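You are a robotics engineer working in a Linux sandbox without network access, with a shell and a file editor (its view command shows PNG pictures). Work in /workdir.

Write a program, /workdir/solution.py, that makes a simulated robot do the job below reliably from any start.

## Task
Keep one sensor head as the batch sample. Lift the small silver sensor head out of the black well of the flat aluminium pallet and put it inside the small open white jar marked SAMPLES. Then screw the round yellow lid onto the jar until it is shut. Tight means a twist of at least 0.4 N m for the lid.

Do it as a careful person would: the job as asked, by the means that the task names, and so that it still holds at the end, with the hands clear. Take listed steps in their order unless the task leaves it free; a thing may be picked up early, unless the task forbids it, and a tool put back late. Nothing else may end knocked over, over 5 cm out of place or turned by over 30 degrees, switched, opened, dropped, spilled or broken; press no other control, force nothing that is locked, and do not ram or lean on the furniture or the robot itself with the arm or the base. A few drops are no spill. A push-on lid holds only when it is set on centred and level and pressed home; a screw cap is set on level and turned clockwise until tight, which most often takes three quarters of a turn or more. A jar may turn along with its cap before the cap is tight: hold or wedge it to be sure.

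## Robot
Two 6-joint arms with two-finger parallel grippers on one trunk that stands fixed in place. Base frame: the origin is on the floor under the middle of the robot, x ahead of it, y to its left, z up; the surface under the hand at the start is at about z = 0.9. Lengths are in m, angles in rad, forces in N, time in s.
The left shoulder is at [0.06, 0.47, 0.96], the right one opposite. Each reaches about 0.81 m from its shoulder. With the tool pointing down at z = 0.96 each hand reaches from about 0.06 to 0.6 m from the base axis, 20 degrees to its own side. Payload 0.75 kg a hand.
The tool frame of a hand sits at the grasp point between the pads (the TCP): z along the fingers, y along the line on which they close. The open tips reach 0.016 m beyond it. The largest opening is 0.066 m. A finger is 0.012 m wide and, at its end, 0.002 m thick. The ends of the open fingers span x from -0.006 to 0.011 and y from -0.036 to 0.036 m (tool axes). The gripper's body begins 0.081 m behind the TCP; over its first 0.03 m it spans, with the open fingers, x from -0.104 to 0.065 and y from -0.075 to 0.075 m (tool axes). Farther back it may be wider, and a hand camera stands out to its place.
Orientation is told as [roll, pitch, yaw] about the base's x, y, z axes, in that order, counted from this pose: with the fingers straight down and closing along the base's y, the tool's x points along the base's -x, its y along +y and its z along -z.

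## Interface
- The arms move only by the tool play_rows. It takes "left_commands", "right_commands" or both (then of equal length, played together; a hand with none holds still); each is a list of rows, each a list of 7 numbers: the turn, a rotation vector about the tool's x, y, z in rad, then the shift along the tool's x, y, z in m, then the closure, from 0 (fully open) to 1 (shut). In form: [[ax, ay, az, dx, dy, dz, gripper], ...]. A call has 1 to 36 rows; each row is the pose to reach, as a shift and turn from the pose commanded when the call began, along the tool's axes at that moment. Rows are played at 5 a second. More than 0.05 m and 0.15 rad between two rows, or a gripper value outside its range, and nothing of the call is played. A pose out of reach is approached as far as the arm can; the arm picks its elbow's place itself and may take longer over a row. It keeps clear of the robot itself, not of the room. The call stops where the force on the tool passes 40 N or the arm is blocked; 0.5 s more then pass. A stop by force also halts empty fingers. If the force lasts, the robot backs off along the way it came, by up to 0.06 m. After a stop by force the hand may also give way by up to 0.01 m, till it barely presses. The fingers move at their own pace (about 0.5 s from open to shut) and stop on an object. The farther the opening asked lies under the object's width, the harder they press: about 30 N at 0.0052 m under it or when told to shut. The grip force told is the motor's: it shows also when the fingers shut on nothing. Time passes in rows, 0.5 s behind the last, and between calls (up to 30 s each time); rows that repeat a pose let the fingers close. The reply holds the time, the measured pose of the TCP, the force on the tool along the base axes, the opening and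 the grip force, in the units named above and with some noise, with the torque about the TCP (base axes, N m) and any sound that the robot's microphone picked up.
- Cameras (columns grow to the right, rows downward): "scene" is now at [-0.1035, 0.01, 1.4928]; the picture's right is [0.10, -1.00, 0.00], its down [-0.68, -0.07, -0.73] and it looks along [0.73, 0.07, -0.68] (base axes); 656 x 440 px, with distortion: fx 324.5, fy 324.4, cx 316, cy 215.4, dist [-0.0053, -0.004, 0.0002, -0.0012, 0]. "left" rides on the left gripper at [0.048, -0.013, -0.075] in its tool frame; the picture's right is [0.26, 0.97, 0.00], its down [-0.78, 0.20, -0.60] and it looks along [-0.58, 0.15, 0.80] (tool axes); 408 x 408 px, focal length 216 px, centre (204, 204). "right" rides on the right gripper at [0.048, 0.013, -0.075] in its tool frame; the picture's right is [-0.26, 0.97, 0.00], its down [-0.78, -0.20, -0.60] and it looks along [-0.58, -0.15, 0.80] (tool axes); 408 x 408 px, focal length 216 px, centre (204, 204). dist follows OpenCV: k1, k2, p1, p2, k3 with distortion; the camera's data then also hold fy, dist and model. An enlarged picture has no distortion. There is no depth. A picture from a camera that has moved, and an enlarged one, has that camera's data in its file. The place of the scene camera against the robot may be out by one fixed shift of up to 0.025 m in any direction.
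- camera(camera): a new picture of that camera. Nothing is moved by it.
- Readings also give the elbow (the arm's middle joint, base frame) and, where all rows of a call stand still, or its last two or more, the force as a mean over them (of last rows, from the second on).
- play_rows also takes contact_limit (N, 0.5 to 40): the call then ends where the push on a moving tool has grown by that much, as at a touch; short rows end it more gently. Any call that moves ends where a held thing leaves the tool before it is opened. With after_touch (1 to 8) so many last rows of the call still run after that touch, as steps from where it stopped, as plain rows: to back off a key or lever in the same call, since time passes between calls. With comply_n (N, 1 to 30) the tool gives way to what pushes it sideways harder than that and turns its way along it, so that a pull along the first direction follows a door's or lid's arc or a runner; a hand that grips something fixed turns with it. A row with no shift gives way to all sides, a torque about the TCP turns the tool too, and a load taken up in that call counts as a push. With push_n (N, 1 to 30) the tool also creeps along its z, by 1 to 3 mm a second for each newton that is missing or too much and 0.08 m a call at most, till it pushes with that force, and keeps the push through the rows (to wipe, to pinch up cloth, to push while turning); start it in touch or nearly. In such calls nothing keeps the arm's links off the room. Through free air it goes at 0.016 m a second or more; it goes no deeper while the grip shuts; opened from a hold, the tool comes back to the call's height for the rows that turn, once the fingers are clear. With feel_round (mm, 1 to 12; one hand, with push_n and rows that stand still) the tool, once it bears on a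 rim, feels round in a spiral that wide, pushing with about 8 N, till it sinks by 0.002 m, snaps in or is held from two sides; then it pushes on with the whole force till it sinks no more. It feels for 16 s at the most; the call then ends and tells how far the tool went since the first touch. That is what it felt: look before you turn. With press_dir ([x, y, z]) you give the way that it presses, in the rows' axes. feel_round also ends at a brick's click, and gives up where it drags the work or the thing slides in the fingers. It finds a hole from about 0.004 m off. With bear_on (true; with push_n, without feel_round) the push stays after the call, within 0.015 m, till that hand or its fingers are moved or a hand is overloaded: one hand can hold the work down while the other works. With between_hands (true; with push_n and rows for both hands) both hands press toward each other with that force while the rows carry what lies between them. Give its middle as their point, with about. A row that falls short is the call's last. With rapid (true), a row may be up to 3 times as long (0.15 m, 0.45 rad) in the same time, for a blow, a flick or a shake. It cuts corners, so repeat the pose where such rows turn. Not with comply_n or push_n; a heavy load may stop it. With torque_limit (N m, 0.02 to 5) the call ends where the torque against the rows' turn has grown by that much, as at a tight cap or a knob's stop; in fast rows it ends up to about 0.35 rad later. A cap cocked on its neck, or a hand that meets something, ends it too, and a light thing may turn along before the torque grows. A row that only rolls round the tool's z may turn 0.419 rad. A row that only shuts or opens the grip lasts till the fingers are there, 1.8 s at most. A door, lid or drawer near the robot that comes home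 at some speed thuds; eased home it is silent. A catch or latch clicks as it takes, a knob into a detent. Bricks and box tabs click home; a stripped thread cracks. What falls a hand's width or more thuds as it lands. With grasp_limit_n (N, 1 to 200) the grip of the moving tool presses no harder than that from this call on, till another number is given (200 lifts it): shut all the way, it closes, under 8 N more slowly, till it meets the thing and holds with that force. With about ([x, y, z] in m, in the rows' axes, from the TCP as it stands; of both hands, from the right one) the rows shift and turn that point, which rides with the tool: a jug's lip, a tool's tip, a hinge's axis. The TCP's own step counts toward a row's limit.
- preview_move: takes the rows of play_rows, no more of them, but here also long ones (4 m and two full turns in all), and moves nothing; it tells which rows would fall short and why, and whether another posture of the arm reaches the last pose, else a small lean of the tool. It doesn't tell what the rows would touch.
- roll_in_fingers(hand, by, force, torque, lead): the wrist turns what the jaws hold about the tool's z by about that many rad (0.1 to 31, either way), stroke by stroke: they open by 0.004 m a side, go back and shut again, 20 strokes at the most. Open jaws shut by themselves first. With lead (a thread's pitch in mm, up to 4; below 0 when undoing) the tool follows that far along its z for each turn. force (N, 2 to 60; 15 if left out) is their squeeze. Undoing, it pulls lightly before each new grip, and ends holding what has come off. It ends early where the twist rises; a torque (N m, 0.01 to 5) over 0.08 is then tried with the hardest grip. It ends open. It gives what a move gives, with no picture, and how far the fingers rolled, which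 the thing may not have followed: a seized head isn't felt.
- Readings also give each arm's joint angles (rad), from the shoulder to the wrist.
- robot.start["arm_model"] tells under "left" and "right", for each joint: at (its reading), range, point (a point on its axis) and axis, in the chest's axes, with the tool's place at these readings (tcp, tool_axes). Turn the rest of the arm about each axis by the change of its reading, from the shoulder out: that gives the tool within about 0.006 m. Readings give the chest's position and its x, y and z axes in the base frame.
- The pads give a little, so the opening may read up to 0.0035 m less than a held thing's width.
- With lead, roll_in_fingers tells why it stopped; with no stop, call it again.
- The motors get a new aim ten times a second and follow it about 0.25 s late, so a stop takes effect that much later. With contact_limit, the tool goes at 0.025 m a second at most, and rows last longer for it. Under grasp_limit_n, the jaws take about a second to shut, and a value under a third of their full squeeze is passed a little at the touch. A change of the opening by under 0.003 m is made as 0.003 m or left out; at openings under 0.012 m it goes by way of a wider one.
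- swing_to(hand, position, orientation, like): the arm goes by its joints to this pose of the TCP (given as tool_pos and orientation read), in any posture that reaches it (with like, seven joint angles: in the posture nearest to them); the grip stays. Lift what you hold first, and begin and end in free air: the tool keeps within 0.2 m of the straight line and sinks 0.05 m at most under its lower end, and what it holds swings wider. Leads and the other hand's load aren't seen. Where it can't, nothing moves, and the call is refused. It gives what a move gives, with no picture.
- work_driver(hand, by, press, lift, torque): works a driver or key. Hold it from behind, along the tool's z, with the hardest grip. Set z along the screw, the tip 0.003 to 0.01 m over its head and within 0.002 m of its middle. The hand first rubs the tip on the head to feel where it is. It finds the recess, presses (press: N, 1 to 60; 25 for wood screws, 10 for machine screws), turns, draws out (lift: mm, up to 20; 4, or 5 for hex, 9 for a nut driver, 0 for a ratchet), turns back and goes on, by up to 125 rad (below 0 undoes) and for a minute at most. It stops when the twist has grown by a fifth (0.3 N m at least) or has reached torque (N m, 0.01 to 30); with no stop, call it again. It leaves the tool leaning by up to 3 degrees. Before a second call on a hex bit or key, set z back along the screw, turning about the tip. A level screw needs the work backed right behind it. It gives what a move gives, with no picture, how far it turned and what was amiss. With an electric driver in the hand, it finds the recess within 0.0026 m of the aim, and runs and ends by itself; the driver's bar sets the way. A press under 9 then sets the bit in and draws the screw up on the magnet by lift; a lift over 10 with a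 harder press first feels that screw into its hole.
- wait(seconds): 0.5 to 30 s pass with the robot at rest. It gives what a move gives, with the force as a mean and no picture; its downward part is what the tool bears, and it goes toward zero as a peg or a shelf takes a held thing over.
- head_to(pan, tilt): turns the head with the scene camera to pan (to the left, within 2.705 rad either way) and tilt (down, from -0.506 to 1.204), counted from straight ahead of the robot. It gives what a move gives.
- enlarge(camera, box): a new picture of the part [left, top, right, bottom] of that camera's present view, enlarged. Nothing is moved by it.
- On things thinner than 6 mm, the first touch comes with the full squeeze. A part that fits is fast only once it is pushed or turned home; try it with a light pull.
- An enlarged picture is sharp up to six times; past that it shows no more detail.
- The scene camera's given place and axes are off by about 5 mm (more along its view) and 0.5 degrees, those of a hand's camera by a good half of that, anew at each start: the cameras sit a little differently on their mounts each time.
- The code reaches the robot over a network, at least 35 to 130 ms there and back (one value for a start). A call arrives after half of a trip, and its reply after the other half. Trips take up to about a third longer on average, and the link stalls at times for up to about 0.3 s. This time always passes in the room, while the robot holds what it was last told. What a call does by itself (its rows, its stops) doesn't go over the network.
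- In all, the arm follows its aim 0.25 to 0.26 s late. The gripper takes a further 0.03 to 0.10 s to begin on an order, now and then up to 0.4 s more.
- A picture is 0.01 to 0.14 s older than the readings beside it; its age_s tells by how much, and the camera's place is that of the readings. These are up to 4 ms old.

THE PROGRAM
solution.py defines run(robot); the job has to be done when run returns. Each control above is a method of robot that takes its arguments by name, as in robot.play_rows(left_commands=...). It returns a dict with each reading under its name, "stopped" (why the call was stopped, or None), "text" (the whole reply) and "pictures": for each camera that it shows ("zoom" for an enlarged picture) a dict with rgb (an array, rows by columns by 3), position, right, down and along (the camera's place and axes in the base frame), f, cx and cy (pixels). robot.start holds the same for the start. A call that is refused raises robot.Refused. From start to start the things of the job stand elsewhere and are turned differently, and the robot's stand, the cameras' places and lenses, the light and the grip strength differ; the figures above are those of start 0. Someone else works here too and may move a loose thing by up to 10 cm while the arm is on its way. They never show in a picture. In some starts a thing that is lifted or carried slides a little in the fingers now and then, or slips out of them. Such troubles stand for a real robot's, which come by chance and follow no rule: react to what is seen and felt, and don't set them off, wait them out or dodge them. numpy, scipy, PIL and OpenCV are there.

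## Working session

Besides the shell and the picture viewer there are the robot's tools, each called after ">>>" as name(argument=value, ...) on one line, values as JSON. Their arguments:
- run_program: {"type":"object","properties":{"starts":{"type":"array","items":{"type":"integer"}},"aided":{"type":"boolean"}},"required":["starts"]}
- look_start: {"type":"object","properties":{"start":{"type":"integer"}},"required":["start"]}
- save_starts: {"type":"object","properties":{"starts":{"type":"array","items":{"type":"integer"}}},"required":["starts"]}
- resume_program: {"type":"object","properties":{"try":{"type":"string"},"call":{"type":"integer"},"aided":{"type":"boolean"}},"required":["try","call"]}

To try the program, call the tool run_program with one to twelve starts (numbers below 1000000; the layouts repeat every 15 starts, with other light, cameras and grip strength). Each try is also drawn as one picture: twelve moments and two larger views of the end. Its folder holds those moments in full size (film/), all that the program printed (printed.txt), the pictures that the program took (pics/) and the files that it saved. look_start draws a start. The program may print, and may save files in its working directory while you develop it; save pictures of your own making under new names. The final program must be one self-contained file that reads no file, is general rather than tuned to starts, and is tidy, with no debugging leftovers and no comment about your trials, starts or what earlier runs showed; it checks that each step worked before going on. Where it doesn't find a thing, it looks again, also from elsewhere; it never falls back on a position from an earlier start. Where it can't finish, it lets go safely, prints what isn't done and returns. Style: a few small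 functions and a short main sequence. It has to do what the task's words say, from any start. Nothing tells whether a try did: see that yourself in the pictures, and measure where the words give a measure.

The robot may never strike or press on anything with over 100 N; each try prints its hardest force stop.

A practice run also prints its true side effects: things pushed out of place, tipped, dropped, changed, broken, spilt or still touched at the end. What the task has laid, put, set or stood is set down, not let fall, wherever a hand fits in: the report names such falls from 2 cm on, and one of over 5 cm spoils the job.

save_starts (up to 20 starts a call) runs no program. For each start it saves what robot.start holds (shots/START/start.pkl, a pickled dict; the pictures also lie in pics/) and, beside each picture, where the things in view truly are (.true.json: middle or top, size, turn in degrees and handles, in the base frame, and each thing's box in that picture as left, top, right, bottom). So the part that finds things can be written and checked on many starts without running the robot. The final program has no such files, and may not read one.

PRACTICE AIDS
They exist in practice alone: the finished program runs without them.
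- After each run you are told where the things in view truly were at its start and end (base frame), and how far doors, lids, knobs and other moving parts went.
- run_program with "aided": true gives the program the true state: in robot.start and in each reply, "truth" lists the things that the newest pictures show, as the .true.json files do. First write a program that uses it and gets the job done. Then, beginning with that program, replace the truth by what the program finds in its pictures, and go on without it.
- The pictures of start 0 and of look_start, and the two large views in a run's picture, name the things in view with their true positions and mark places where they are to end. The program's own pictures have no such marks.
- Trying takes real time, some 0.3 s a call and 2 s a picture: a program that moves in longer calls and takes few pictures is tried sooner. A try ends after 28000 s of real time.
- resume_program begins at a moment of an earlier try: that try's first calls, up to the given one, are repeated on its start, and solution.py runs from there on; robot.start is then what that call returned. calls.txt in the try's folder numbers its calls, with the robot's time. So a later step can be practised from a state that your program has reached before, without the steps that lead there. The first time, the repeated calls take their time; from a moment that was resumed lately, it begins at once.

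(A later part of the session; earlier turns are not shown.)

>>> run_program(starts=[73,77,80,82,83,85,86,87,88,89], aided=true)

```text
start 73: the program ran to its end; ended at 364 s after 292 calls; force stops 0; side effects: none; picture: runs/033_start73/film.png
truly, at the start (base frame, m): sensor head middle [0.47, -0.14, 0.921], turned -90.0 degrees; sample jar middle [0.335, -0.028, 0.924], turned 22.0 degrees; lid middle [0.41, 0.1, 0.906], turned -90.0 degrees; conveyor pallet middle [0.47, -0.14, 0.912], turned -90.0 degrees; red emergency stop button middle [0.548, 0.245, 0.965], slid to 0.0 (shut 0.0, open 0.006); main switch middle [0.607, 0.235, 0.954], turned to 90.0 degrees (shut 0.0, open 90.0); blue reset button middle [0.553, 0.325, 0.95], slid to -0.0 (shut 0.0, open 0.003); top right drawer middle [0.427, -0.068, 0.748], slid to 0.0 (shut 0.0, open 0.36); conveyor switch middle [0.607, 0.295, 0.954], turned to 0.0 degrees (shut 0.0, open 70.0); black camera button middle [0.553, 0.375, 0.95], slid to -0.0 (shut 0.0, open 0.003)
truly, at the end (base frame, m): sample jar middle [0.328, -0.033, 0.924], turned -157.0 degrees; black camera button middle [0.553, 0.375, 0.95], slid to -0.0 (shut 0.0, open 0.003); blue reset button middle [0.553, 0.325, 0.95], slid to -0.0 (shut 0.0, open 0.003); white gauge button middle [0.553, 0.425, 0.95], slid to -0.0 (shut 0.0, open 0.003); red emergency stop button middle [0.548, 0.245, 0.965], slid to 0.0 (shut 0.0, open 0.006); green glue button middle [0.553, 0.475, 0.95], slid to -0.0 (shut 0.0, open 0.003); transfer switch middle [0.607, 0.355, 0.954], turned to 0.0 degrees (shut 0.0, open 70.0); glue dose dial middle [0.607, 0.415, 0.954], turned to 55.0 degrees (shut 0.0, open 110.0); conveyor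 switch middle [0.607, 0.295, 0.954], turned to 0.0 degrees (shut 0.0, open 70.0); conveyor pallet middle [0.47, -0.14, 0.912], turned -90.0 degrees; lid middle [0.328, -0.033, 0.946], turned -113.0 degrees; shuttle switch middle [0.607, 0.475, 0.954], turned to 0.0 degrees (shut 0.0, open 70.0); main switch middle [0.607, 0.235, 0.954], turned to 90.0 degrees (shut 0.0, open 90.0)
truly, parts that move: red emergency stop button slides from 0 (shut) to 6 (open) mm: 0 at the start, 0 to 0 on the way, 0 at the end; main switch turns from 0 (shut) to 90 (open) degrees: 90 at the start, 90 to 90 on the way, 90 at the end; blue reset button slides from 0 (shut) to 3 (open) mm: -0 at the start, -0 to -0 on the way, -0 at the end; top right drawer slides from 0 (shut) to 360 (open) mm: 0 at the start, 0 to 0 on the way, 0 at the end; conveyor switch turns from 0 (shut) to 70 (open) degrees: 0 at the start, 0 to 0 on the way, 0 at the end; black camera button slides from 0 (shut) to 3 (open) mm: -0 at the start, -0 to -0 on the way, -0 at the end; white gauge button slides from 0 (shut) to 3 (open) mm: -0 at the start, -0 to -0 on the way, -0 at the end; green glue button slides from 0 (shut) to 3 (open) mm: -0 at the start, -0 to -0 on the way, -0 at the end

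start 77: the program ran to its end; ended at 233 s after 200 calls; force stops 0; side effects: none; picture: runs/033_start77/film.png
truly, at the start (base frame, m): sensor head middle [0.47, -0.04, 0.921], turned -90.0 degrees; sample jar middle [0.321, 0.133, 0.924], turned -148.0 degrees; lid middle [0.41, 0.2, 0.906], turned -90.0 degrees; red emergency stop button middle [0.548, 0.345, 0.965], slid to 0.0 (shut 0.0, open 0.006); blue reset button middle [0.553, 0.425, 0.95], slid to -0.0 (shut 0.0, open 0.003); conveyor pallet middle [0.47, -0.04, 0.912], turned -90.0 degrees; main switch middle [0.607, 0.335, 0.954], turned to 90.0 degrees (shut 0.0, open 90.0); conveyor switch middle [0.607, 0.395, 0.954], turned to 0.0 degrees (shut 0.0, open 70.0)
truly, at the end (base frame, m): sample jar middle [0.32, 0.14, 0.924], turned 162.0 degrees; lid middle [0.32, 0.14, 0.946], turned 28.0 degrees; red emergency stop button middle [0.548, 0.345, 0.965], slid to 0.0 (shut 0.0, open 0.006); blue reset button middle [0.553, 0.425, 0.95], slid to -0.0 (shut 0.0, open 0.003); black camera button middle [0.553, 0.475, 0.95], slid to -0.0 (shut 0.0, open 0.003); main switch middle [0.607, 0.335, 0.954], turned to 90.0 degrees (shut 0.0, open 90.0); conveyor switch middle [0.607, 0.395, 0.954], turned to 0.0 degrees (shut 0.0, open 70.0); transfer switch middle [0.607, 0.455, 0.954], turned to 0.0 degrees (shut 0.0, open 70.0); green glue button middle [0.553, 0.575, 0.95], slid to -0.0 (shut 0.0, open 0.003)
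truly, parts that move: red emergency stop button slides from 0 (shut) to 6 (open) mm: 0 at the start, 0 to 0 on the way, 0 at the end; blue reset button slides from 0 (shut) to 3 (open) mm: -0 at the start, -0 to -0 on the way, -0 at the end; main switch turns from 0 (shut) to 90 (open) degrees: 90 at the start, 90 to 90 on the way, 90 at the end; conveyor switch turns from 0 (shut) to 70 (open) degrees: 0 at the start, 0 to 0 on the way, 0 at the end; white gauge button slides from 0 (shut) to 3 (open) mm: -0 at the start, -0 to -0 on the way, -0 at the end; transfer switch turns from 0 (shut) to 70 (open) degrees: 0 at the start, 0 to 0 on the way, 0 at the end; shuttle switch turns from 0 (shut) to 70 (open) degrees: 0 at the start, 0 to 0 on the way, 0 at the end; black camera button slides from 0 (shut) to 3 (open) mm: -0 at the start, -0 to -0 on the way, -0 at the end

start 80: the program ran to its end; ended at 251 s after 222 calls; force stops 0; side effects: none; picture: runs/033_start80/film.png
truly, at the start (base frame, m): sensor head middle [0.47, -0.09, 0.921], turned -90.0 degrees; sample jar middle [0.334, 0.095, 0.924], turned -176.0 degrees; lid middle [0.41, 0.15, 0.906], turned -90.0 degrees; conveyor pallet middle [0.47, -0.09, 0.912], turned -90.0 degrees; red emergency stop button middle [0.548, 0.295, 0.965], slid to 0.0 (shut 0.0, open 0.006); blue reset button middle [0.553, 0.375, 0.95], slid to -0.0 (shut 0.0, open 0.003); main switch middle [0.607, 0.285, 0.954], turned to 90.0 degrees (shut 0.0, open 90.0); black camera button middle [0.553, 0.425, 0.95], slid to -0.0 (shut 0.0, open 0.003); conveyor switch middle [0.607, 0.345, 0.954], turned to 0.0 degrees (shut 0.0, open 70.0); top right drawer middle [0.427, -0.018, 0.748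], slid to 0.0 (shut 0.0, open 0.36); transfer switch middle [0.607, 0.405, 0.954], turned to 0.0 degrees (shut 0.0, open 70.0); white gauge button middle [0.553, 0.475, 0.95], slid to -0.0 (shut 0.0, open 0.003); glue dose dial middle [0.607, 0.465, 0.954], turned to 55.0 degrees (shut 0.0, open 110.0)
truly, at the end (base frame, m): sample jar middle [0.336, 0.098, 0.924], turned 157.0 degrees; red emergency stop button middle [0.548, 0.295, 0.965], slid to 0.0 (shut 0.0, open 0.006); lid middle [0.336, 0.098, 0.946], turned 49.0 degrees; blue reset button middle [0.553, 0.375, 0.95], slid to -0.0 (shut 0.0, open 0.003); black camera button middle [0.553, 0.425, 0.95], slid to -0.0 (shut 0.0, open 0.003); white gauge button middle [0.553, 0.475, 0.95], slid to -0.0 (shut 0.0, open 0.003); conveyor switch middle [0.607, 0.345, 0.954], turned to 0.0 degrees (shut 0.0, open 70.0); transfer switch middle [0.607, 0.405, 0.954], turned to 0.0 degrees (shut 0.0, open 70.0); main switch middle [0.607, 0.285, 0.954], turned to 90.0 degrees (shut 0.0, open 90.0); glue dose dial middle [0.607, 0.465, 0.954], turned to 55.0 degrees (shut 0.0, open 110.0); conveyor pallet middle [0.47, -0.09, 0.912], turned -90.0 degrees
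truly, parts that move: red emergency stop button slides from 0 (shut) to 6 (open) mm: 0 at the start, 0 to 0 on the way, 0 at the end; blue reset button slides from 0 (shut) to 3 (open) mm: -0 at the start, -0 to -0 on the way, -0 at the end; main switch turns from 0 (shut) to 90 (open) degrees: 90 at the start, 90 to 90 on the way, 90 at the end; black camera button slides from 0 (shut) to 3 (open) mm: -0 at the start, -0 to -0 on the way, -0 at the end; conveyor switch turns from 0 (shut) to 70 (open) degrees: 0 at the start, 0 to 0 on the way, 0 at the end; top right drawer slides from 0 (shut) to 360 (open) mm: 0 at the start, 0 to 0 on the way, 0 at the end; transfer switch turns from 0 (shut) to 70 (open) degrees: 0 at the start, 0 to 0 on the way, 0 at the end; white gauge button slides from 0 (shut) to 3 (open) mm: -0 at the start, -0 to -0 on the way, -0 at the end

start 82: the program ran to its end; ended at 226 s after 195 calls; force stops 0; side effects: none; picture: runs/033_start82/film.png
truly, at the start (base frame, m): sensor head middle [0.47, -0.09, 0.921], turned -90.0 degrees; sample jar middle [0.329, 0.076, 0.924], turned 95.0 degrees; lid middle [0.41, 0.15, 0.906], turned -90.0 degrees; conveyor pallet middle [0.47, -0.09, 0.912], turned -90.0 degrees; red emergency stop button middle [0.548, 0.295, 0.965], slid to 0.0 (shut 0.0, open 0.006); blue reset button middle [0.553, 0.375, 0.95], slid to -0.0 (shut 0.0, open 0.003); main switch middle [0.607, 0.285, 0.954], turned to 90.0 degrees (shut 0.0, open 90.0); black camera button middle [0.553, 0.425, 0.95], slid to -0.0 (shut 0.0, open 0.003); conveyor switch middle [0.607, 0.345, 0.954], turned to 0.0 degrees (shut 0.0, open 70.0); top right drawer middle [0.427, -0.018, 0.748],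 slid to 0.0 (shut 0.0, open 0.36); transfer switch middle [0.607, 0.405, 0.954], turned to 0.0 degrees (shut 0.0, open 70.0)
truly, at the end (base frame, m): sample jar middle [0.329, 0.076, 0.924], turned 71.0 degrees; red emergency stop button middle [0.548, 0.295, 0.965], slid to 0.0 (shut 0.0, open 0.006); blue reset button middle [0.553, 0.375, 0.95], slid to -0.0 (shut 0.0, open 0.003); lid middle [0.329, 0.076, 0.946], turned 44.0 degrees; black camera button middle [0.553, 0.425, 0.95], slid to -0.0 (shut 0.0, open 0.003); white gauge button middle [0.553, 0.475, 0.95], slid to -0.0 (shut 0.0, open 0.003); conveyor switch middle [0.607, 0.345, 0.954], turned to 0.0 degrees (shut 0.0, open 70.0); transfer switch middle [0.607, 0.405, 0.954], turned to 0.0 degrees (shut 0.0, open 70.0); main switch middle [0.607, 0.285, 0.954], turned to 90.0 degrees (shut 0.0, open 90.0); glue dose dial middle [0.607, 0.465, 0.954], turned to 55.0 degrees (shut 0.0, open 110.0); shuttle switch middle [0.607, 0.525, 0.954], turned to 0.0 degrees (shut 0.0, open 70.0); conveyor pallet middle [0.47, -0.09, 0.912], turned -90.0 degrees
truly, parts that move: red emergency stop button slides from 0 (shut) to 6 (open) mm: 0 at the start, 0 to 0 on the way, 0 at the end; blue reset button slides from 0 (shut) to 3 (open) mm: -0 at the start, -0 to -0 on the way, -0 at the end; main switch turns from 0 (shut) to 90 (open) degrees: 90 at the start, 90 to 90 on the way, 90 at the end; black camera button slides from 0 (shut) to 3 (open) mm: -0 at the start, -0 to -0 on the way, -0 at the end; conveyor switch turns from 0 (shut) to 70 (open) degrees: 0 at the start, 0 to 0 on the way, 0 at the end; top right drawer slides from 0 (shut) to 360 (open) mm: 0 at the start, 0 to 0 on the way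, 0 at the end; transfer switch turns from 0 (shut) to 70 (open) degrees: 0 at the start, 0 to 0 on the way, 0 at the end; green glue button slides from 0 (shut) to 3 (open) mm: -0 at the start, -0 to -0 on the way, -0 at the end

start 83: the program ran to its end; ended at 339 s after 284 calls; force stops 0; side effects: none; picture: runs/033_start83/film.png
truly, at the start (base frame, m): sensor head middle [0.47, -0.14, 0.921], turned -90.0 degrees; sample jar middle [0.317, 0.001, 0.924], turned 21.0 degrees; lid middle [0.41, 0.1, 0.906], turned -90.0 degrees; conveyor pallet middle [0.47, -0.14, 0.912], turned -90.0 degrees; red emergency stop button middle [0.548, 0.245, 0.965], slid to 0.0 (shut 0.0, open 0.006); blue reset button middle [0.553, 0.325, 0.95], slid to -0.0 (shut 0.0, open 0.003); main switch middle [0.607, 0.235, 0.954], turned to 90.0 degrees (shut 0.0, open 90.0); conveyor switch middle [0.607, 0.295, 0.954], turned to 0.0 degrees (shut 0.0, open 70.0); top right drawer middle [0.427, -0.068, 0.748], slid to 0.0 (shut 0.0, open 0.36); black camera button middle [0.553, 0.375, 0.95], slid to -0.0 (shut 0.0, open 0.003)
truly, at the end (base frame, m): sample jar middle [0.318, -0.006, 0.924], turned -53.0 degrees; black camera button middle [0.553, 0.375, 0.95], slid to -0.0 (shut 0.0, open 0.003); blue reset button middle [0.553, 0.325, 0.95], slid to -0.0 (shut 0.0, open 0.003); white gauge button middle [0.553, 0.425, 0.95], slid to -0.0 (shut 0.0, open 0.003); red emergency stop button middle [0.548, 0.245, 0.965], slid to 0.0 (shut 0.0, open 0.006); green glue button middle [0.553, 0.475, 0.95], slid to -0.0 (shut 0.0, open 0.003); transfer switch middle [0.607, 0.355, 0.954], turned to 0.0 degrees (shut 0.0, open 70.0); glue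 dose dial middle [0.607, 0.415, 0.954], turned to 55.0 degrees (shut 0.0, open 110.0); conveyor switch middle [0.607, 0.295, 0.954], turned to 0.0 degrees (shut 0.0, open 70.0); conveyor pallet middle [0.471, -0.14, 0.912], turned -90.0 degrees; shuttle switch middle [0.607, 0.475, 0.954], turned to 0.0 degrees (shut 0.0, open 70.0); main switch middle [0.607, 0.235, 0.954], turned to 90.0 degrees (shut 0.0, open 90.0); lid middle [0.318, -0.006, 0.946], turned -2.0 degrees
truly, parts that move: red emergency stop button slides from 0 (shut) to 6 (open) mm: 0 at the start, 0 to 0 on the way, 0 at the end; blue reset button slides from 0 (shut) to 3 (open) mm: -0 at the start, -0 to -0 on the way, -0 at the end; main switch turns from 0 (shut) to 90 (open) degrees: 90 at the start, 90 to 90 on the way, 90 at the end; conveyor switch turns from 0 (shut) to 70 (open) degrees: 0 at the start, 0 to 0 on the way, 0 at the end; top right drawer slides from 0 (shut) to 360 (open) mm: 0 at the start, 0 to 0 on the way, 0 at the end; black camera button slides from 0 (shut) to 3 (open) mm: -0 at the start, -0 to -0 on the way, -0 at the end; white gauge button slides from 0 (shut) to 3 (open) mm: -0 at the start, -0 to -0 on the way, -0 at the end; green glue button slides from 0 (shut) to 3 (open) mm: -0 at the start, -0 to -0 on the way, -0 at the end

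start 85: the program ran to its end; ended at 303 s after 257 calls; force stops 0; side effects: none; picture: runs/033_start85/film.png
truly, at the start (base frame, m): sensor head middle [0.52, -0.09, 0.921], turned -90.0 degrees; sample jar middle [0.408, 0.067, 0.924], turned -173.0 degrees; lid middle [0.46, 0.15, 0.906], turned -90.0 degrees; conveyor pallet middle [0.52, -0.09, 0.912], turned -90.0 degrees; red emergency stop button middle [0.598, 0.295, 0.965], slid to 0.0 (shut 0.0, open 0.006); blue reset button middle [0.603, 0.375, 0.95], slid to -0.0 (shut 0.0, open 0.003); main switch middle [0.657, 0.285, 0.954], turned to 90.0 degrees (shut 0.0, open 90.0); conveyor switch middle [0.657, 0.345, 0.954], turned to 0.0 degrees (shut 0.0, open 70.0); top right drawer middle [0.477, -0.018, 0.748], slid to 0.0 (shut 0.0, open 0.36)
truly, at the end (base frame, m): sample jar middle [0.408, 0.06, 0.924], turned 177.0 degrees; red emergency stop button middle [0.598, 0.295, 0.965], slid to 0.0 (shut 0.0, open 0.006); lid middle [0.408, 0.06, 0.946], turned 46.0 degrees; blue reset button middle [0.603, 0.375, 0.95], slid to -0.0 (shut 0.0, open 0.003); black camera button middle [0.603, 0.425, 0.95], slid to -0.0 (shut 0.0, open 0.003); white gauge button middle [0.603, 0.475, 0.95], slid to -0.0 (shut 0.0, open 0.003); conveyor switch middle [0.657, 0.345, 0.954], turned to 0.0 degrees (shut 0.0, open 70.0); transfer switch middle [0.657, 0.405, 0.954], turned to 0.0 degrees (shut 0.0, open 70.0); main switch middle [0.657, 0.285, 0.954], turned to 90.0 degrees (shut 0.0, open 90.0); glue dose dial middle [0.657, 0.465, 0.954], turned to 55.0 degrees (shut 0.0, open 110.0); conveyor pallet middle [0.52, -0.09, 0.912], turned -90.0 degrees
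truly, parts that move: red emergency stop button slides from 0 (shut) to 6 (open) mm: 0 at the start, 0 to 0 on the way, 0 at the end; blue reset button slides from 0 (shut) to 3 (open) mm: -0 at the start, -0 to -0 on the way, -0 at the end; main switch turns from 0 (shut) to 90 (open) degrees: 90 at the start, 90 to 90 on the way, 90 at the end; conveyor switch turns from 0 (shut) to 70 (open) degrees: 0 at the start, 0 to 0 on the way, 0 at the end; top right drawer slides from 0 (shut) to 360 (open) mm: 0 at the start, 0 to 0 on the way, 0 at the end; green glue button slides from 0 (shut) to 3 (open) mm: -0 at the start, -0 to -0 on the way, -0 at the end; transfer switch turns from 0 (shut) to 70 (open) degrees: 0 at the start, 0 to 0 on the way, 0 at the end; black camera button slides from 0 (shut) to 3 (open) mm: -0 at the start, -0 to -0 on the way, -0 at the end

start 86: the program ran to its end; ended at 240 s after 206 calls; force stops 0; side effects: none; picture: runs/033_start86/film.png
truly, at the start (base frame, m): sensor head middle [0.47, -0.09, 0.921], turned -90.0 degrees; sample jar middle [0.354, 0.079, 0.924], turned -126.0 degrees; lid middle [0.41, 0.15, 0.906], turned -90.0 degrees; conveyor pallet middle [0.47, -0.09, 0.912], turned -90.0 degrees; red emergency stop button middle [0.548, 0.295, 0.965], slid to 0.0 (shut 0.0, open 0.006); blue reset button middle [0.553, 0.375, 0.95], slid to -0.0 (shut 0.0, open 0.003); main switch middle [0.607, 0.285, 0.954], turned to 90.0 degrees (shut 0.0, open 90.0); black camera button middle [0.553, 0.425, 0.95], slid to -0.0 (shut 0.0, open 0.003); conveyor switch middle [0.607, 0.345, 0.954], turned to 0.0 degrees (shut 0.0, open 70.0); top right drawer middle [0.427, -0.018, 0.748],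 slid to 0.0 (shut 0.0, open 0.36); transfer switch middle [0.607, 0.405, 0.954], turned to 0.0 degrees (shut 0.0, open 70.0)
truly, at the end (base frame, m): sample jar middle [0.351, 0.088, 0.924], turned -151.0 degrees; red emergency stop button middle [0.548, 0.295, 0.965], slid to 0.0 (shut 0.0, open 0.006); blue reset button middle [0.553, 0.375, 0.95], slid to -0.0 (shut 0.0, open 0.003); lid middle [0.351, 0.088, 0.946], turned 38.0 degrees; black camera button middle [0.553, 0.425, 0.95], slid to -0.0 (shut 0.0, open 0.003); white gauge button middle [0.553, 0.475, 0.95], slid to -0.0 (shut 0.0, open 0.003); conveyor switch middle [0.607, 0.345, 0.954], turned to 0.0 degrees (shut 0.0, open 70.0); transfer switch middle [0.607, 0.405, 0.954], turned to 0.0 degrees (shut 0.0, open 70.0); main switch middle [0.607, 0.285, 0.954], turned to 90.0 degrees (shut 0.0, open 90.0); glue dose dial middle [0.607, 0.465, 0.954], turned to 55.0 degrees (shut 0.0, open 110.0); shuttle switch middle [0.607, 0.525, 0.954], turned to 0.0 degrees (shut 0.0, open 70.0); conveyor pallet middle [0.47, -0.09, 0.912], turned -90.0 degrees
truly, parts that move: red emergency stop button slides from 0 (shut) to 6 (open) mm: 0 at the start, 0 to 0 on the way, 0 at the end; blue reset button slides from 0 (shut) to 3 (open) mm: -0 at the start, -0 to -0 on the way, -0 at the end; main switch turns from 0 (shut) to 90 (open) degrees: 90 at the start, 90 to 90 on the way, 90 at the end; black camera button slides from 0 (shut) to 3 (open) mm: -0 at the start, -0 to -0 on the way, -0 at the end; conveyor switch turns from 0 (shut) to 70 (open) degrees: 0 at the start, 0 to 0 on the way, 0 at the end; top right drawer slides from 0 (shut) to 360 (open) mm: 0 at the start, 0 to 0 on the way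, 0 at the end; transfer switch turns from 0 (shut) to 70 (open) degrees: 0 at the start, 0 to 0 on the way, 0 at the end; green glue button slides from 0 (shut) to 3 (open) mm: -0 at the start, -0 to -0 on the way, -0 at the end

start 87: the program ran to its end; ended at 240 s after 205 calls; force stops 0; side effects: none; picture: runs/033_start87/film.png
truly, at the start (base frame, m): sensor head middle [0.47, -0.04, 0.921], turned -90.0 degrees; sample jar middle [0.317, 0.106, 0.924], turned -80.0 degrees; lid middle [0.41, 0.2, 0.906], turned -90.0 degrees; red emergency stop button middle [0.548, 0.345, 0.965], slid to 0.0 (shut 0.0, open 0.006); conveyor pallet middle [0.47, -0.04, 0.912], turned -90.0 degrees; main switch middle [0.607, 0.335, 0.954], turned to 90.0 degrees (shut 0.0, open 90.0); blue reset button middle [0.553, 0.425, 0.95], slid to -0.0 (shut 0.0, open 0.003); conveyor switch middle [0.607, 0.395, 0.954], turned to 0.0 degrees (shut 0.0, open 70.0); black camera button middle [0.553, 0.475, 0.95], slid to -0.0 (shut 0.0, open 0.003); top right drawer middle [0.427, 0.032, 0.748], slid to 0.0 (shut 0.0, open 0.36); cure time dial middle [0.72, 0.18, 1.019], turned to 0.0 degrees (shut 0.0, open 110.0); transfer switch middle [0.607, 0.455, 0.954], turned to 0.0 degrees (shut 0.0, open 70.0)
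truly, at the end (base frame, m): sample jar middle [0.316, 0.111, 0.924], turned -106.0 degrees; lid middle [0.316, 0.111, 0.946], turned 39.0 degrees; red emergency stop button middle [0.548, 0.345, 0.965], slid to 0.0 (shut 0.0, open 0.006); blue reset button middle [0.553, 0.425, 0.95], slid to -0.0 (shut 0.0, open 0.003); black camera button middle [0.553, 0.475, 0.95], slid to -0.0 (shut 0.0, open 0.003); main switch middle [0.607, 0.335, 0.954], turned to 90.0 degrees (shut 0.0, open 90.0); conveyor switch middle [0.607, 0.395, 0.954], turned to 0.0 degrees (shut 0.0, open 70.0); transfer switch middle [0.607, 0.455, 0.954], turned to 0.0 degrees (shut 0.0, open 70.0); glue dose dial middle [0.607, 0.515, 0.954], turned to 55.0 degrees (shut 0.0, open 110.0)
truly, parts that move: red emergency stop button slides from 0 (shut) to 6 (open) mm: 0 at the start, 0 to 0 on the way, 0 at the end; main switch turns from 0 (shut) to 90 (open) degrees: 90 at the start, 90 to 90 on the way, 90 at the end; blue reset button slides from 0 (shut) to 3 (open) mm: -0 at the start, -0 to -0 on the way, -0 at the end; conveyor switch turns from 0 (shut) to 70 (open) degrees: 0 at the start, 0 to 0 on the way, 0 at the end; black camera button slides from 0 (shut) to 3 (open) mm: -0 at the start, -0 to -0 on the way, -0 at the end; top right drawer slides from 0 (shut) to 360 (open) mm: 0 at the start, 0 to 0 on the way, 0 at the end; cure time dial turns from 0 (shut) to 110 (open) degrees: 0 at the start, 0 to 0 on the way, 0 at the end; transfer switch turns from 0 (shut) to 70 (open) degrees: 0 at the start, 0 to 0 on the way, 0 at the end

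start 88: the program ran to its end; ended at 325 s after 265 calls; force stops 0; side effects: none; picture: runs/033_start88/film.png
truly, at the start (base frame, m): sensor head middle [0.47, -0.14, 0.921], turned -90.0 degrees; sample jar middle [0.335, -0.028, 0.924], turned 22.0 degrees; lid middle [0.41, 0.1, 0.906], turned -90.0 degrees; red emergency stop button middle [0.548, 0.245, 0.965], slid to 0.0 (shut 0.0, open 0.006); conveyor pallet middle [0.47, -0.14, 0.912], turned -90.0 degrees; main switch middle [0.607, 0.235, 0.954], turned to 90.0 degrees (shut 0.0, open 90.0); blue reset button middle [0.553, 0.325, 0.95], slid to -0.0 (shut 0.0, open 0.003); top right drawer middle [0.427, -0.068, 0.748], slid to 0.0 (shut 0.0, open 0.36); conveyor switch middle [0.607, 0.295, 0.954], turned to 0.0 degrees (shut 0.0, open 70.0); black camera button middle [0.553, 0.375, 0.95], slid to -0.0 (shut 0.0, open 0.003)
truly, at the end (base frame, m): sample jar middle [0.333, -0.033, 0.924], turned -120.0 degrees; black camera button middle [0.553, 0.375, 0.95], slid to -0.0 (shut 0.0, open 0.003); blue reset button middle [0.553, 0.325, 0.95], slid to -0.0 (shut 0.0, open 0.003); white gauge button middle [0.553, 0.425, 0.95], slid to -0.0 (shut 0.0, open 0.003); red emergency stop button middle [0.548, 0.245, 0.965], slid to 0.0 (shut 0.0, open 0.006); green glue button middle [0.553, 0.475, 0.95], slid to -0.0 (shut 0.0, open 0.003); transfer switch middle [0.607, 0.355, 0.954], turned to 0.0 degrees (shut 0.0, open 70.0); glue dose dial middle [0.607, 0.415, 0.954], turned to 55.0 degrees (shut 0.0, open 110.0); conveyor switch middle [0.607, 0.295, 0.954], turned to 0.0 degrees (shut 0.0, open 70.0); conveyor pallet middle [0.47, -0.14, 0.912], turned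 -90.0 degrees; shuttle switch middle [0.607, 0.475, 0.954], turned to 0.0 degrees (shut 0.0, open 70.0); main switch middle [0.607, 0.235, 0.954], turned to 90.0 degrees (shut 0.0, open 90.0); lid middle [0.333, -0.033, 0.946], turned -76.0 degrees
truly, parts that move: red emergency stop button slides from 0 (shut) to 6 (open) mm: 0 at the start, 0 to 0 on the way, 0 at the end; main switch turns from 0 (shut) to 90 (open) degrees: 90 at the start, 90 to 90 on the way, 90 at the end; blue reset button slides from 0 (shut) to 3 (open) mm: -0 at the start, -0 to -0 on the way, -0 at the end; top right drawer slides from 0 (shut) to 360 (open) mm: 0 at the start, 0 to 0 on the way, 0 at the end; conveyor switch turns from 0 (shut) to 70 (open) degrees: 0 at the start, 0 to 0 on the way, 0 at the end; black camera button slides from 0 (shut) to 3 (open) mm: -0 at the start, -0 to -0 on the way, -0 at the end; green glue button slides from 0 (shut) to 3 (open) mm: -0 at the start, -0 to -0 on the way, -0 at the end; transfer switch turns from 0 (shut) to 70 (open) degrees: 0 at the start, 0 to 0 on the way, 0 at the end

start 89: the program ran to its end; ended at 279 s after 232 calls; force stops 0; side effects: none; picture: runs/033_start89/film.png
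truly, at the start (base frame, m): sensor head middle [0.47, -0.09, 0.921], turned -90.0 degrees; sample jar middle [0.334, 0.128, 0.924], turned -108.0 degrees; lid middle [0.41, 0.15, 0.906], turned -90.0 degrees; red emergency stop button middle [0.548, 0.295, 0.965], slid to 0.0 (shut 0.0, open 0.006); blue reset button middle [0.553, 0.375, 0.95], slid to -0.0 (shut 0.0, open 0.003); main switch middle [0.607, 0.285, 0.954], turned to 90.0 degrees (shut 0.0, open 90.0); black camera button middle [0.553, 0.425, 0.95], slid to -0.0 (shut 0.0, open 0.003); conveyor switch middle [0.607, 0.345, 0.954], turned to 0.0 degrees (shut 0.0, open 70.0); conveyor pallet middle [0.47, -0.09, 0.912], turned -90.0 degrees; transfer switch middle [0.607, 0.405, 0.954], turned to 0.0 degrees (shut 0.0, open 70.0); white gauge button middle [0.553, 0.475, 0.95], slid to -0.0 (shut 0.0, open 0.003); glue dose dial middle [0.607, 0.465, 0.954], turned to 55.0 degrees (shut 0.0, open 110.0)
truly, at the end (base frame, m): sample jar middle [0.333, 0.132, 0.924], turned -149.0 degrees; lid middle [0.333, 0.132, 0.946], turned 64.0 degrees; red emergency stop button middle [0.548, 0.295, 0.965], slid to 0.0 (shut 0.0, open 0.006); blue reset button middle [0.553, 0.375, 0.95], slid to -0.0 (shut 0.0, open 0.003); black camera button middle [0.553, 0.425, 0.95], slid to -0.0 (shut 0.0, open 0.003); white gauge button middle [0.553, 0.475, 0.95], slid to -0.0 (shut 0.0, open 0.003); conveyor switch middle [0.607, 0.345, 0.954], turned to 0.0 degrees (shut 0.0, open 70.0); transfer switch middle [0.607, 0.405, 0.954], turned to 0.0 degrees (shut 0.0, open 70.0); main switch middle [0.607, 0.285, 0.954], turned to 90.0 degrees (shut 0.0, open 90.0); glue dose dial middle [0.607, 0.465,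 0.954], turned to 55.0 degrees (shut 0.0, open 110.0); conveyor pallet middle [0.47, -0.09, 0.912], turned -90.0 degrees
truly, parts that move: red emergency stop button slides from 0 (shut) to 6 (open) mm: 0 at the start, 0 to 0 on the way, 0 at the end; blue reset button slides from 0 (shut) to 3 (open) mm: -0 at the start, -0 to -0 on the way, -0 at the end; main switch turns from 0 (shut) to 90 (open) degrees: 90 at the start, 90 to 90 on the way, 90 at the end; black camera button slides from 0 (shut) to 3 (open) mm: -0 at the start, -0 to -0 on the way, -0 at the end; conveyor switch turns from 0 (shut) to 70 (open) degrees: 0 at the start, 0 to 0 on the way, 0 at the end; transfer switch turns from 0 (shut) to 70 (open) degrees: 0 at the start, 0 to 0 on the way, 0 at the end; white gauge button slides from 0 (shut) to 3 (open) mm: -0 at the start, -0 to -0 on the way, -0 at the end; glue dose dial turns from 0 (shut) to 110 (open) degrees: 55 at the start, 55 to 55 on the way, 55 at the end
```

```bash
cd /workdir; dev/sum.sh 033; python dev/rel.py 033; python dev/an28.py 033; cp dev/p2_motion.py dev/p2_e.py; cp dev/p3_task.py dev/p3_e.py; cp dev/p1_vision.py dev/p1_e.py
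```

```text
--- 033_start73
shift jar [0. 0.055 0.] left|sunk 0.0045|twist final 0.76 lag 0.051|shift shut jar [-0.0085 -0.061 -0.] left
--- 033_start77
sunk 0.0044|twist final 0.77 lag 0.055
--- 033_start80
! sensor head has been moved|sunk 0.0047|twist final 0.88 lag 0.060
--- 033_start82
sunk 0.0050|twist final 0.79 lag 0.053
--- 033_start83
shift jar [0. 0.03 0.] left|sunk 0.0053|twist final 0.82 lag 0.047|shift shut jar [0.0005 -0.0507 -0.] left
--- 033_start85
sunk 0.0063|shift shut jar [-0.015 0.02 0.] left|twist final 0.75 lag 0.044|shift shut jar [0.0146 -0.0296 -0.] left
--- 033_start86
sunk 0.0044|twist final 0.89 lag 0.057
--- 033_start87
sunk 0.0058|twist final 0.78 lag 0.051
--- 033_start88
shift jar [0. 0.055 0.] left|sunk 0.0046|twist final 0.78 lag 0.058|shift shut jar [-0.0116 -0.0655 -0.] left
--- 033_start89
! sensor head has been moved|sunk 0.0054|twist final 0.81 lag 0.050
start73 sunk 0.0045 | 0deg d(0,-1) z49 t3 | 4deg d(0,0) z48 t0 | -2deg d(1,11) z64 t28 | 260deg d(1,10) z60 t27 | 262deg d(0,0) z46 t0
start77 sunk 0.0044 | 0deg d(0,-1) z49 t3 | 150deg d(0,0) z47 t0 | 148deg d(0,11) z65 t28 | 268deg d(0,10) z63 t27 | 264deg d(0,0) z46 t0
start80 sunk 0.0047 | 0deg d(1,-1) z49 t3 | 166deg d(0,0) z47 t0 | 166deg d(1,10) z56 t28 | 270deg d(1,10) z56 t28 | 265deg d(0,0) z46 t0
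start82 sunk 0.0050 | 0deg d(0,-1) z49 t2 | 165deg d(0,0) z47 t0 | 160deg d(0,11) z62 t28 | 264deg d(1,10) z64 t28 | 263deg d(0,0) z46 t0
start83 sunk 0.0053 | 0deg d(0,0) z49 t2 | 118deg d(0,0) z47 t0 | 118deg d(1,10) z54 t27 | 265deg d(0,10) z55 t27 | 261deg d(0,0) z46 t0
start85 sunk 0.0063 | 0deg d(0,-1) z49 t2 | 169deg d(0,0) z47 t0 | 164deg d(2,10) z60 t28 | 263deg d(1,10) z59 t27 | 260deg d(0,0) z46 t0
start86 sunk 0.0044 | 0deg d(1,-1) z49 t3 | 161deg d(0,0) z47 t0 | 154deg d(1,10) z60 t28 | 265deg d(1,10) z59 t28 | 264deg d(0,0) z46 t0
start87 sunk 0.0058 | 0deg d(0,-1) z49 t2 | 171deg d(0,0) z47 t0 | 168deg d(0,11) z55 t28 | 267deg d(0,10) z54 t29 | 265deg d(0,0) z46 t0
start88 sunk 0.0046 | 0deg d(0,-1) z49 t2 | 41deg d(0,0) z48 t0 | 36deg d(1,11) z59 t28 | 257deg d(1,9) z57 t27 | 261deg d(0,0) z46 t0
start89 sunk 0.0054 | 0deg d(0,-1) z49 t3 | 144deg d(0,0) z47 t0 | 142deg d(0,10) z54 t28 | 263deg d(1,10) z52 t27 | 263deg d(0,0) z46 t0
033_start73 208 L-0.4 R-0.4 w42.5 | 218 L-0.9 R-0.3 w42.7 | 228 L-1.2 R0.1 w42.7 | 238 L-0.9 R0.7 w42.5
033_start77 165 L0.0 R0.8 w42.4 | 181 L0.1 R1.5 w42.4
033_start80 192 L-0.1 R-0.6 w42.4
033_start82 166 L-0.3 R-0.9 w42.6
033_start83 216 L-1.5 R-1.2 w42.4 | 226 L-1.8 R-1.3 w42.6
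033_start85 196 L-0.8 R-0.3 w42.6
033_start86 178 L-0.3 R-0.2 w42.7
033_start87 175 L-0.2 R0.6 w42.7
033_start88 189 L-0.4 R-1.4 w42.4 | 199 L-1.0 R-1.9 w42.6 | 209 L-1.1 R-1.2 w42.8 | 219 L-0.6 R-0.6 w42.4
033_start89 200 L-0.4 R0.9 w42.3 | 210 L0.1 R1.9 w42.2
```

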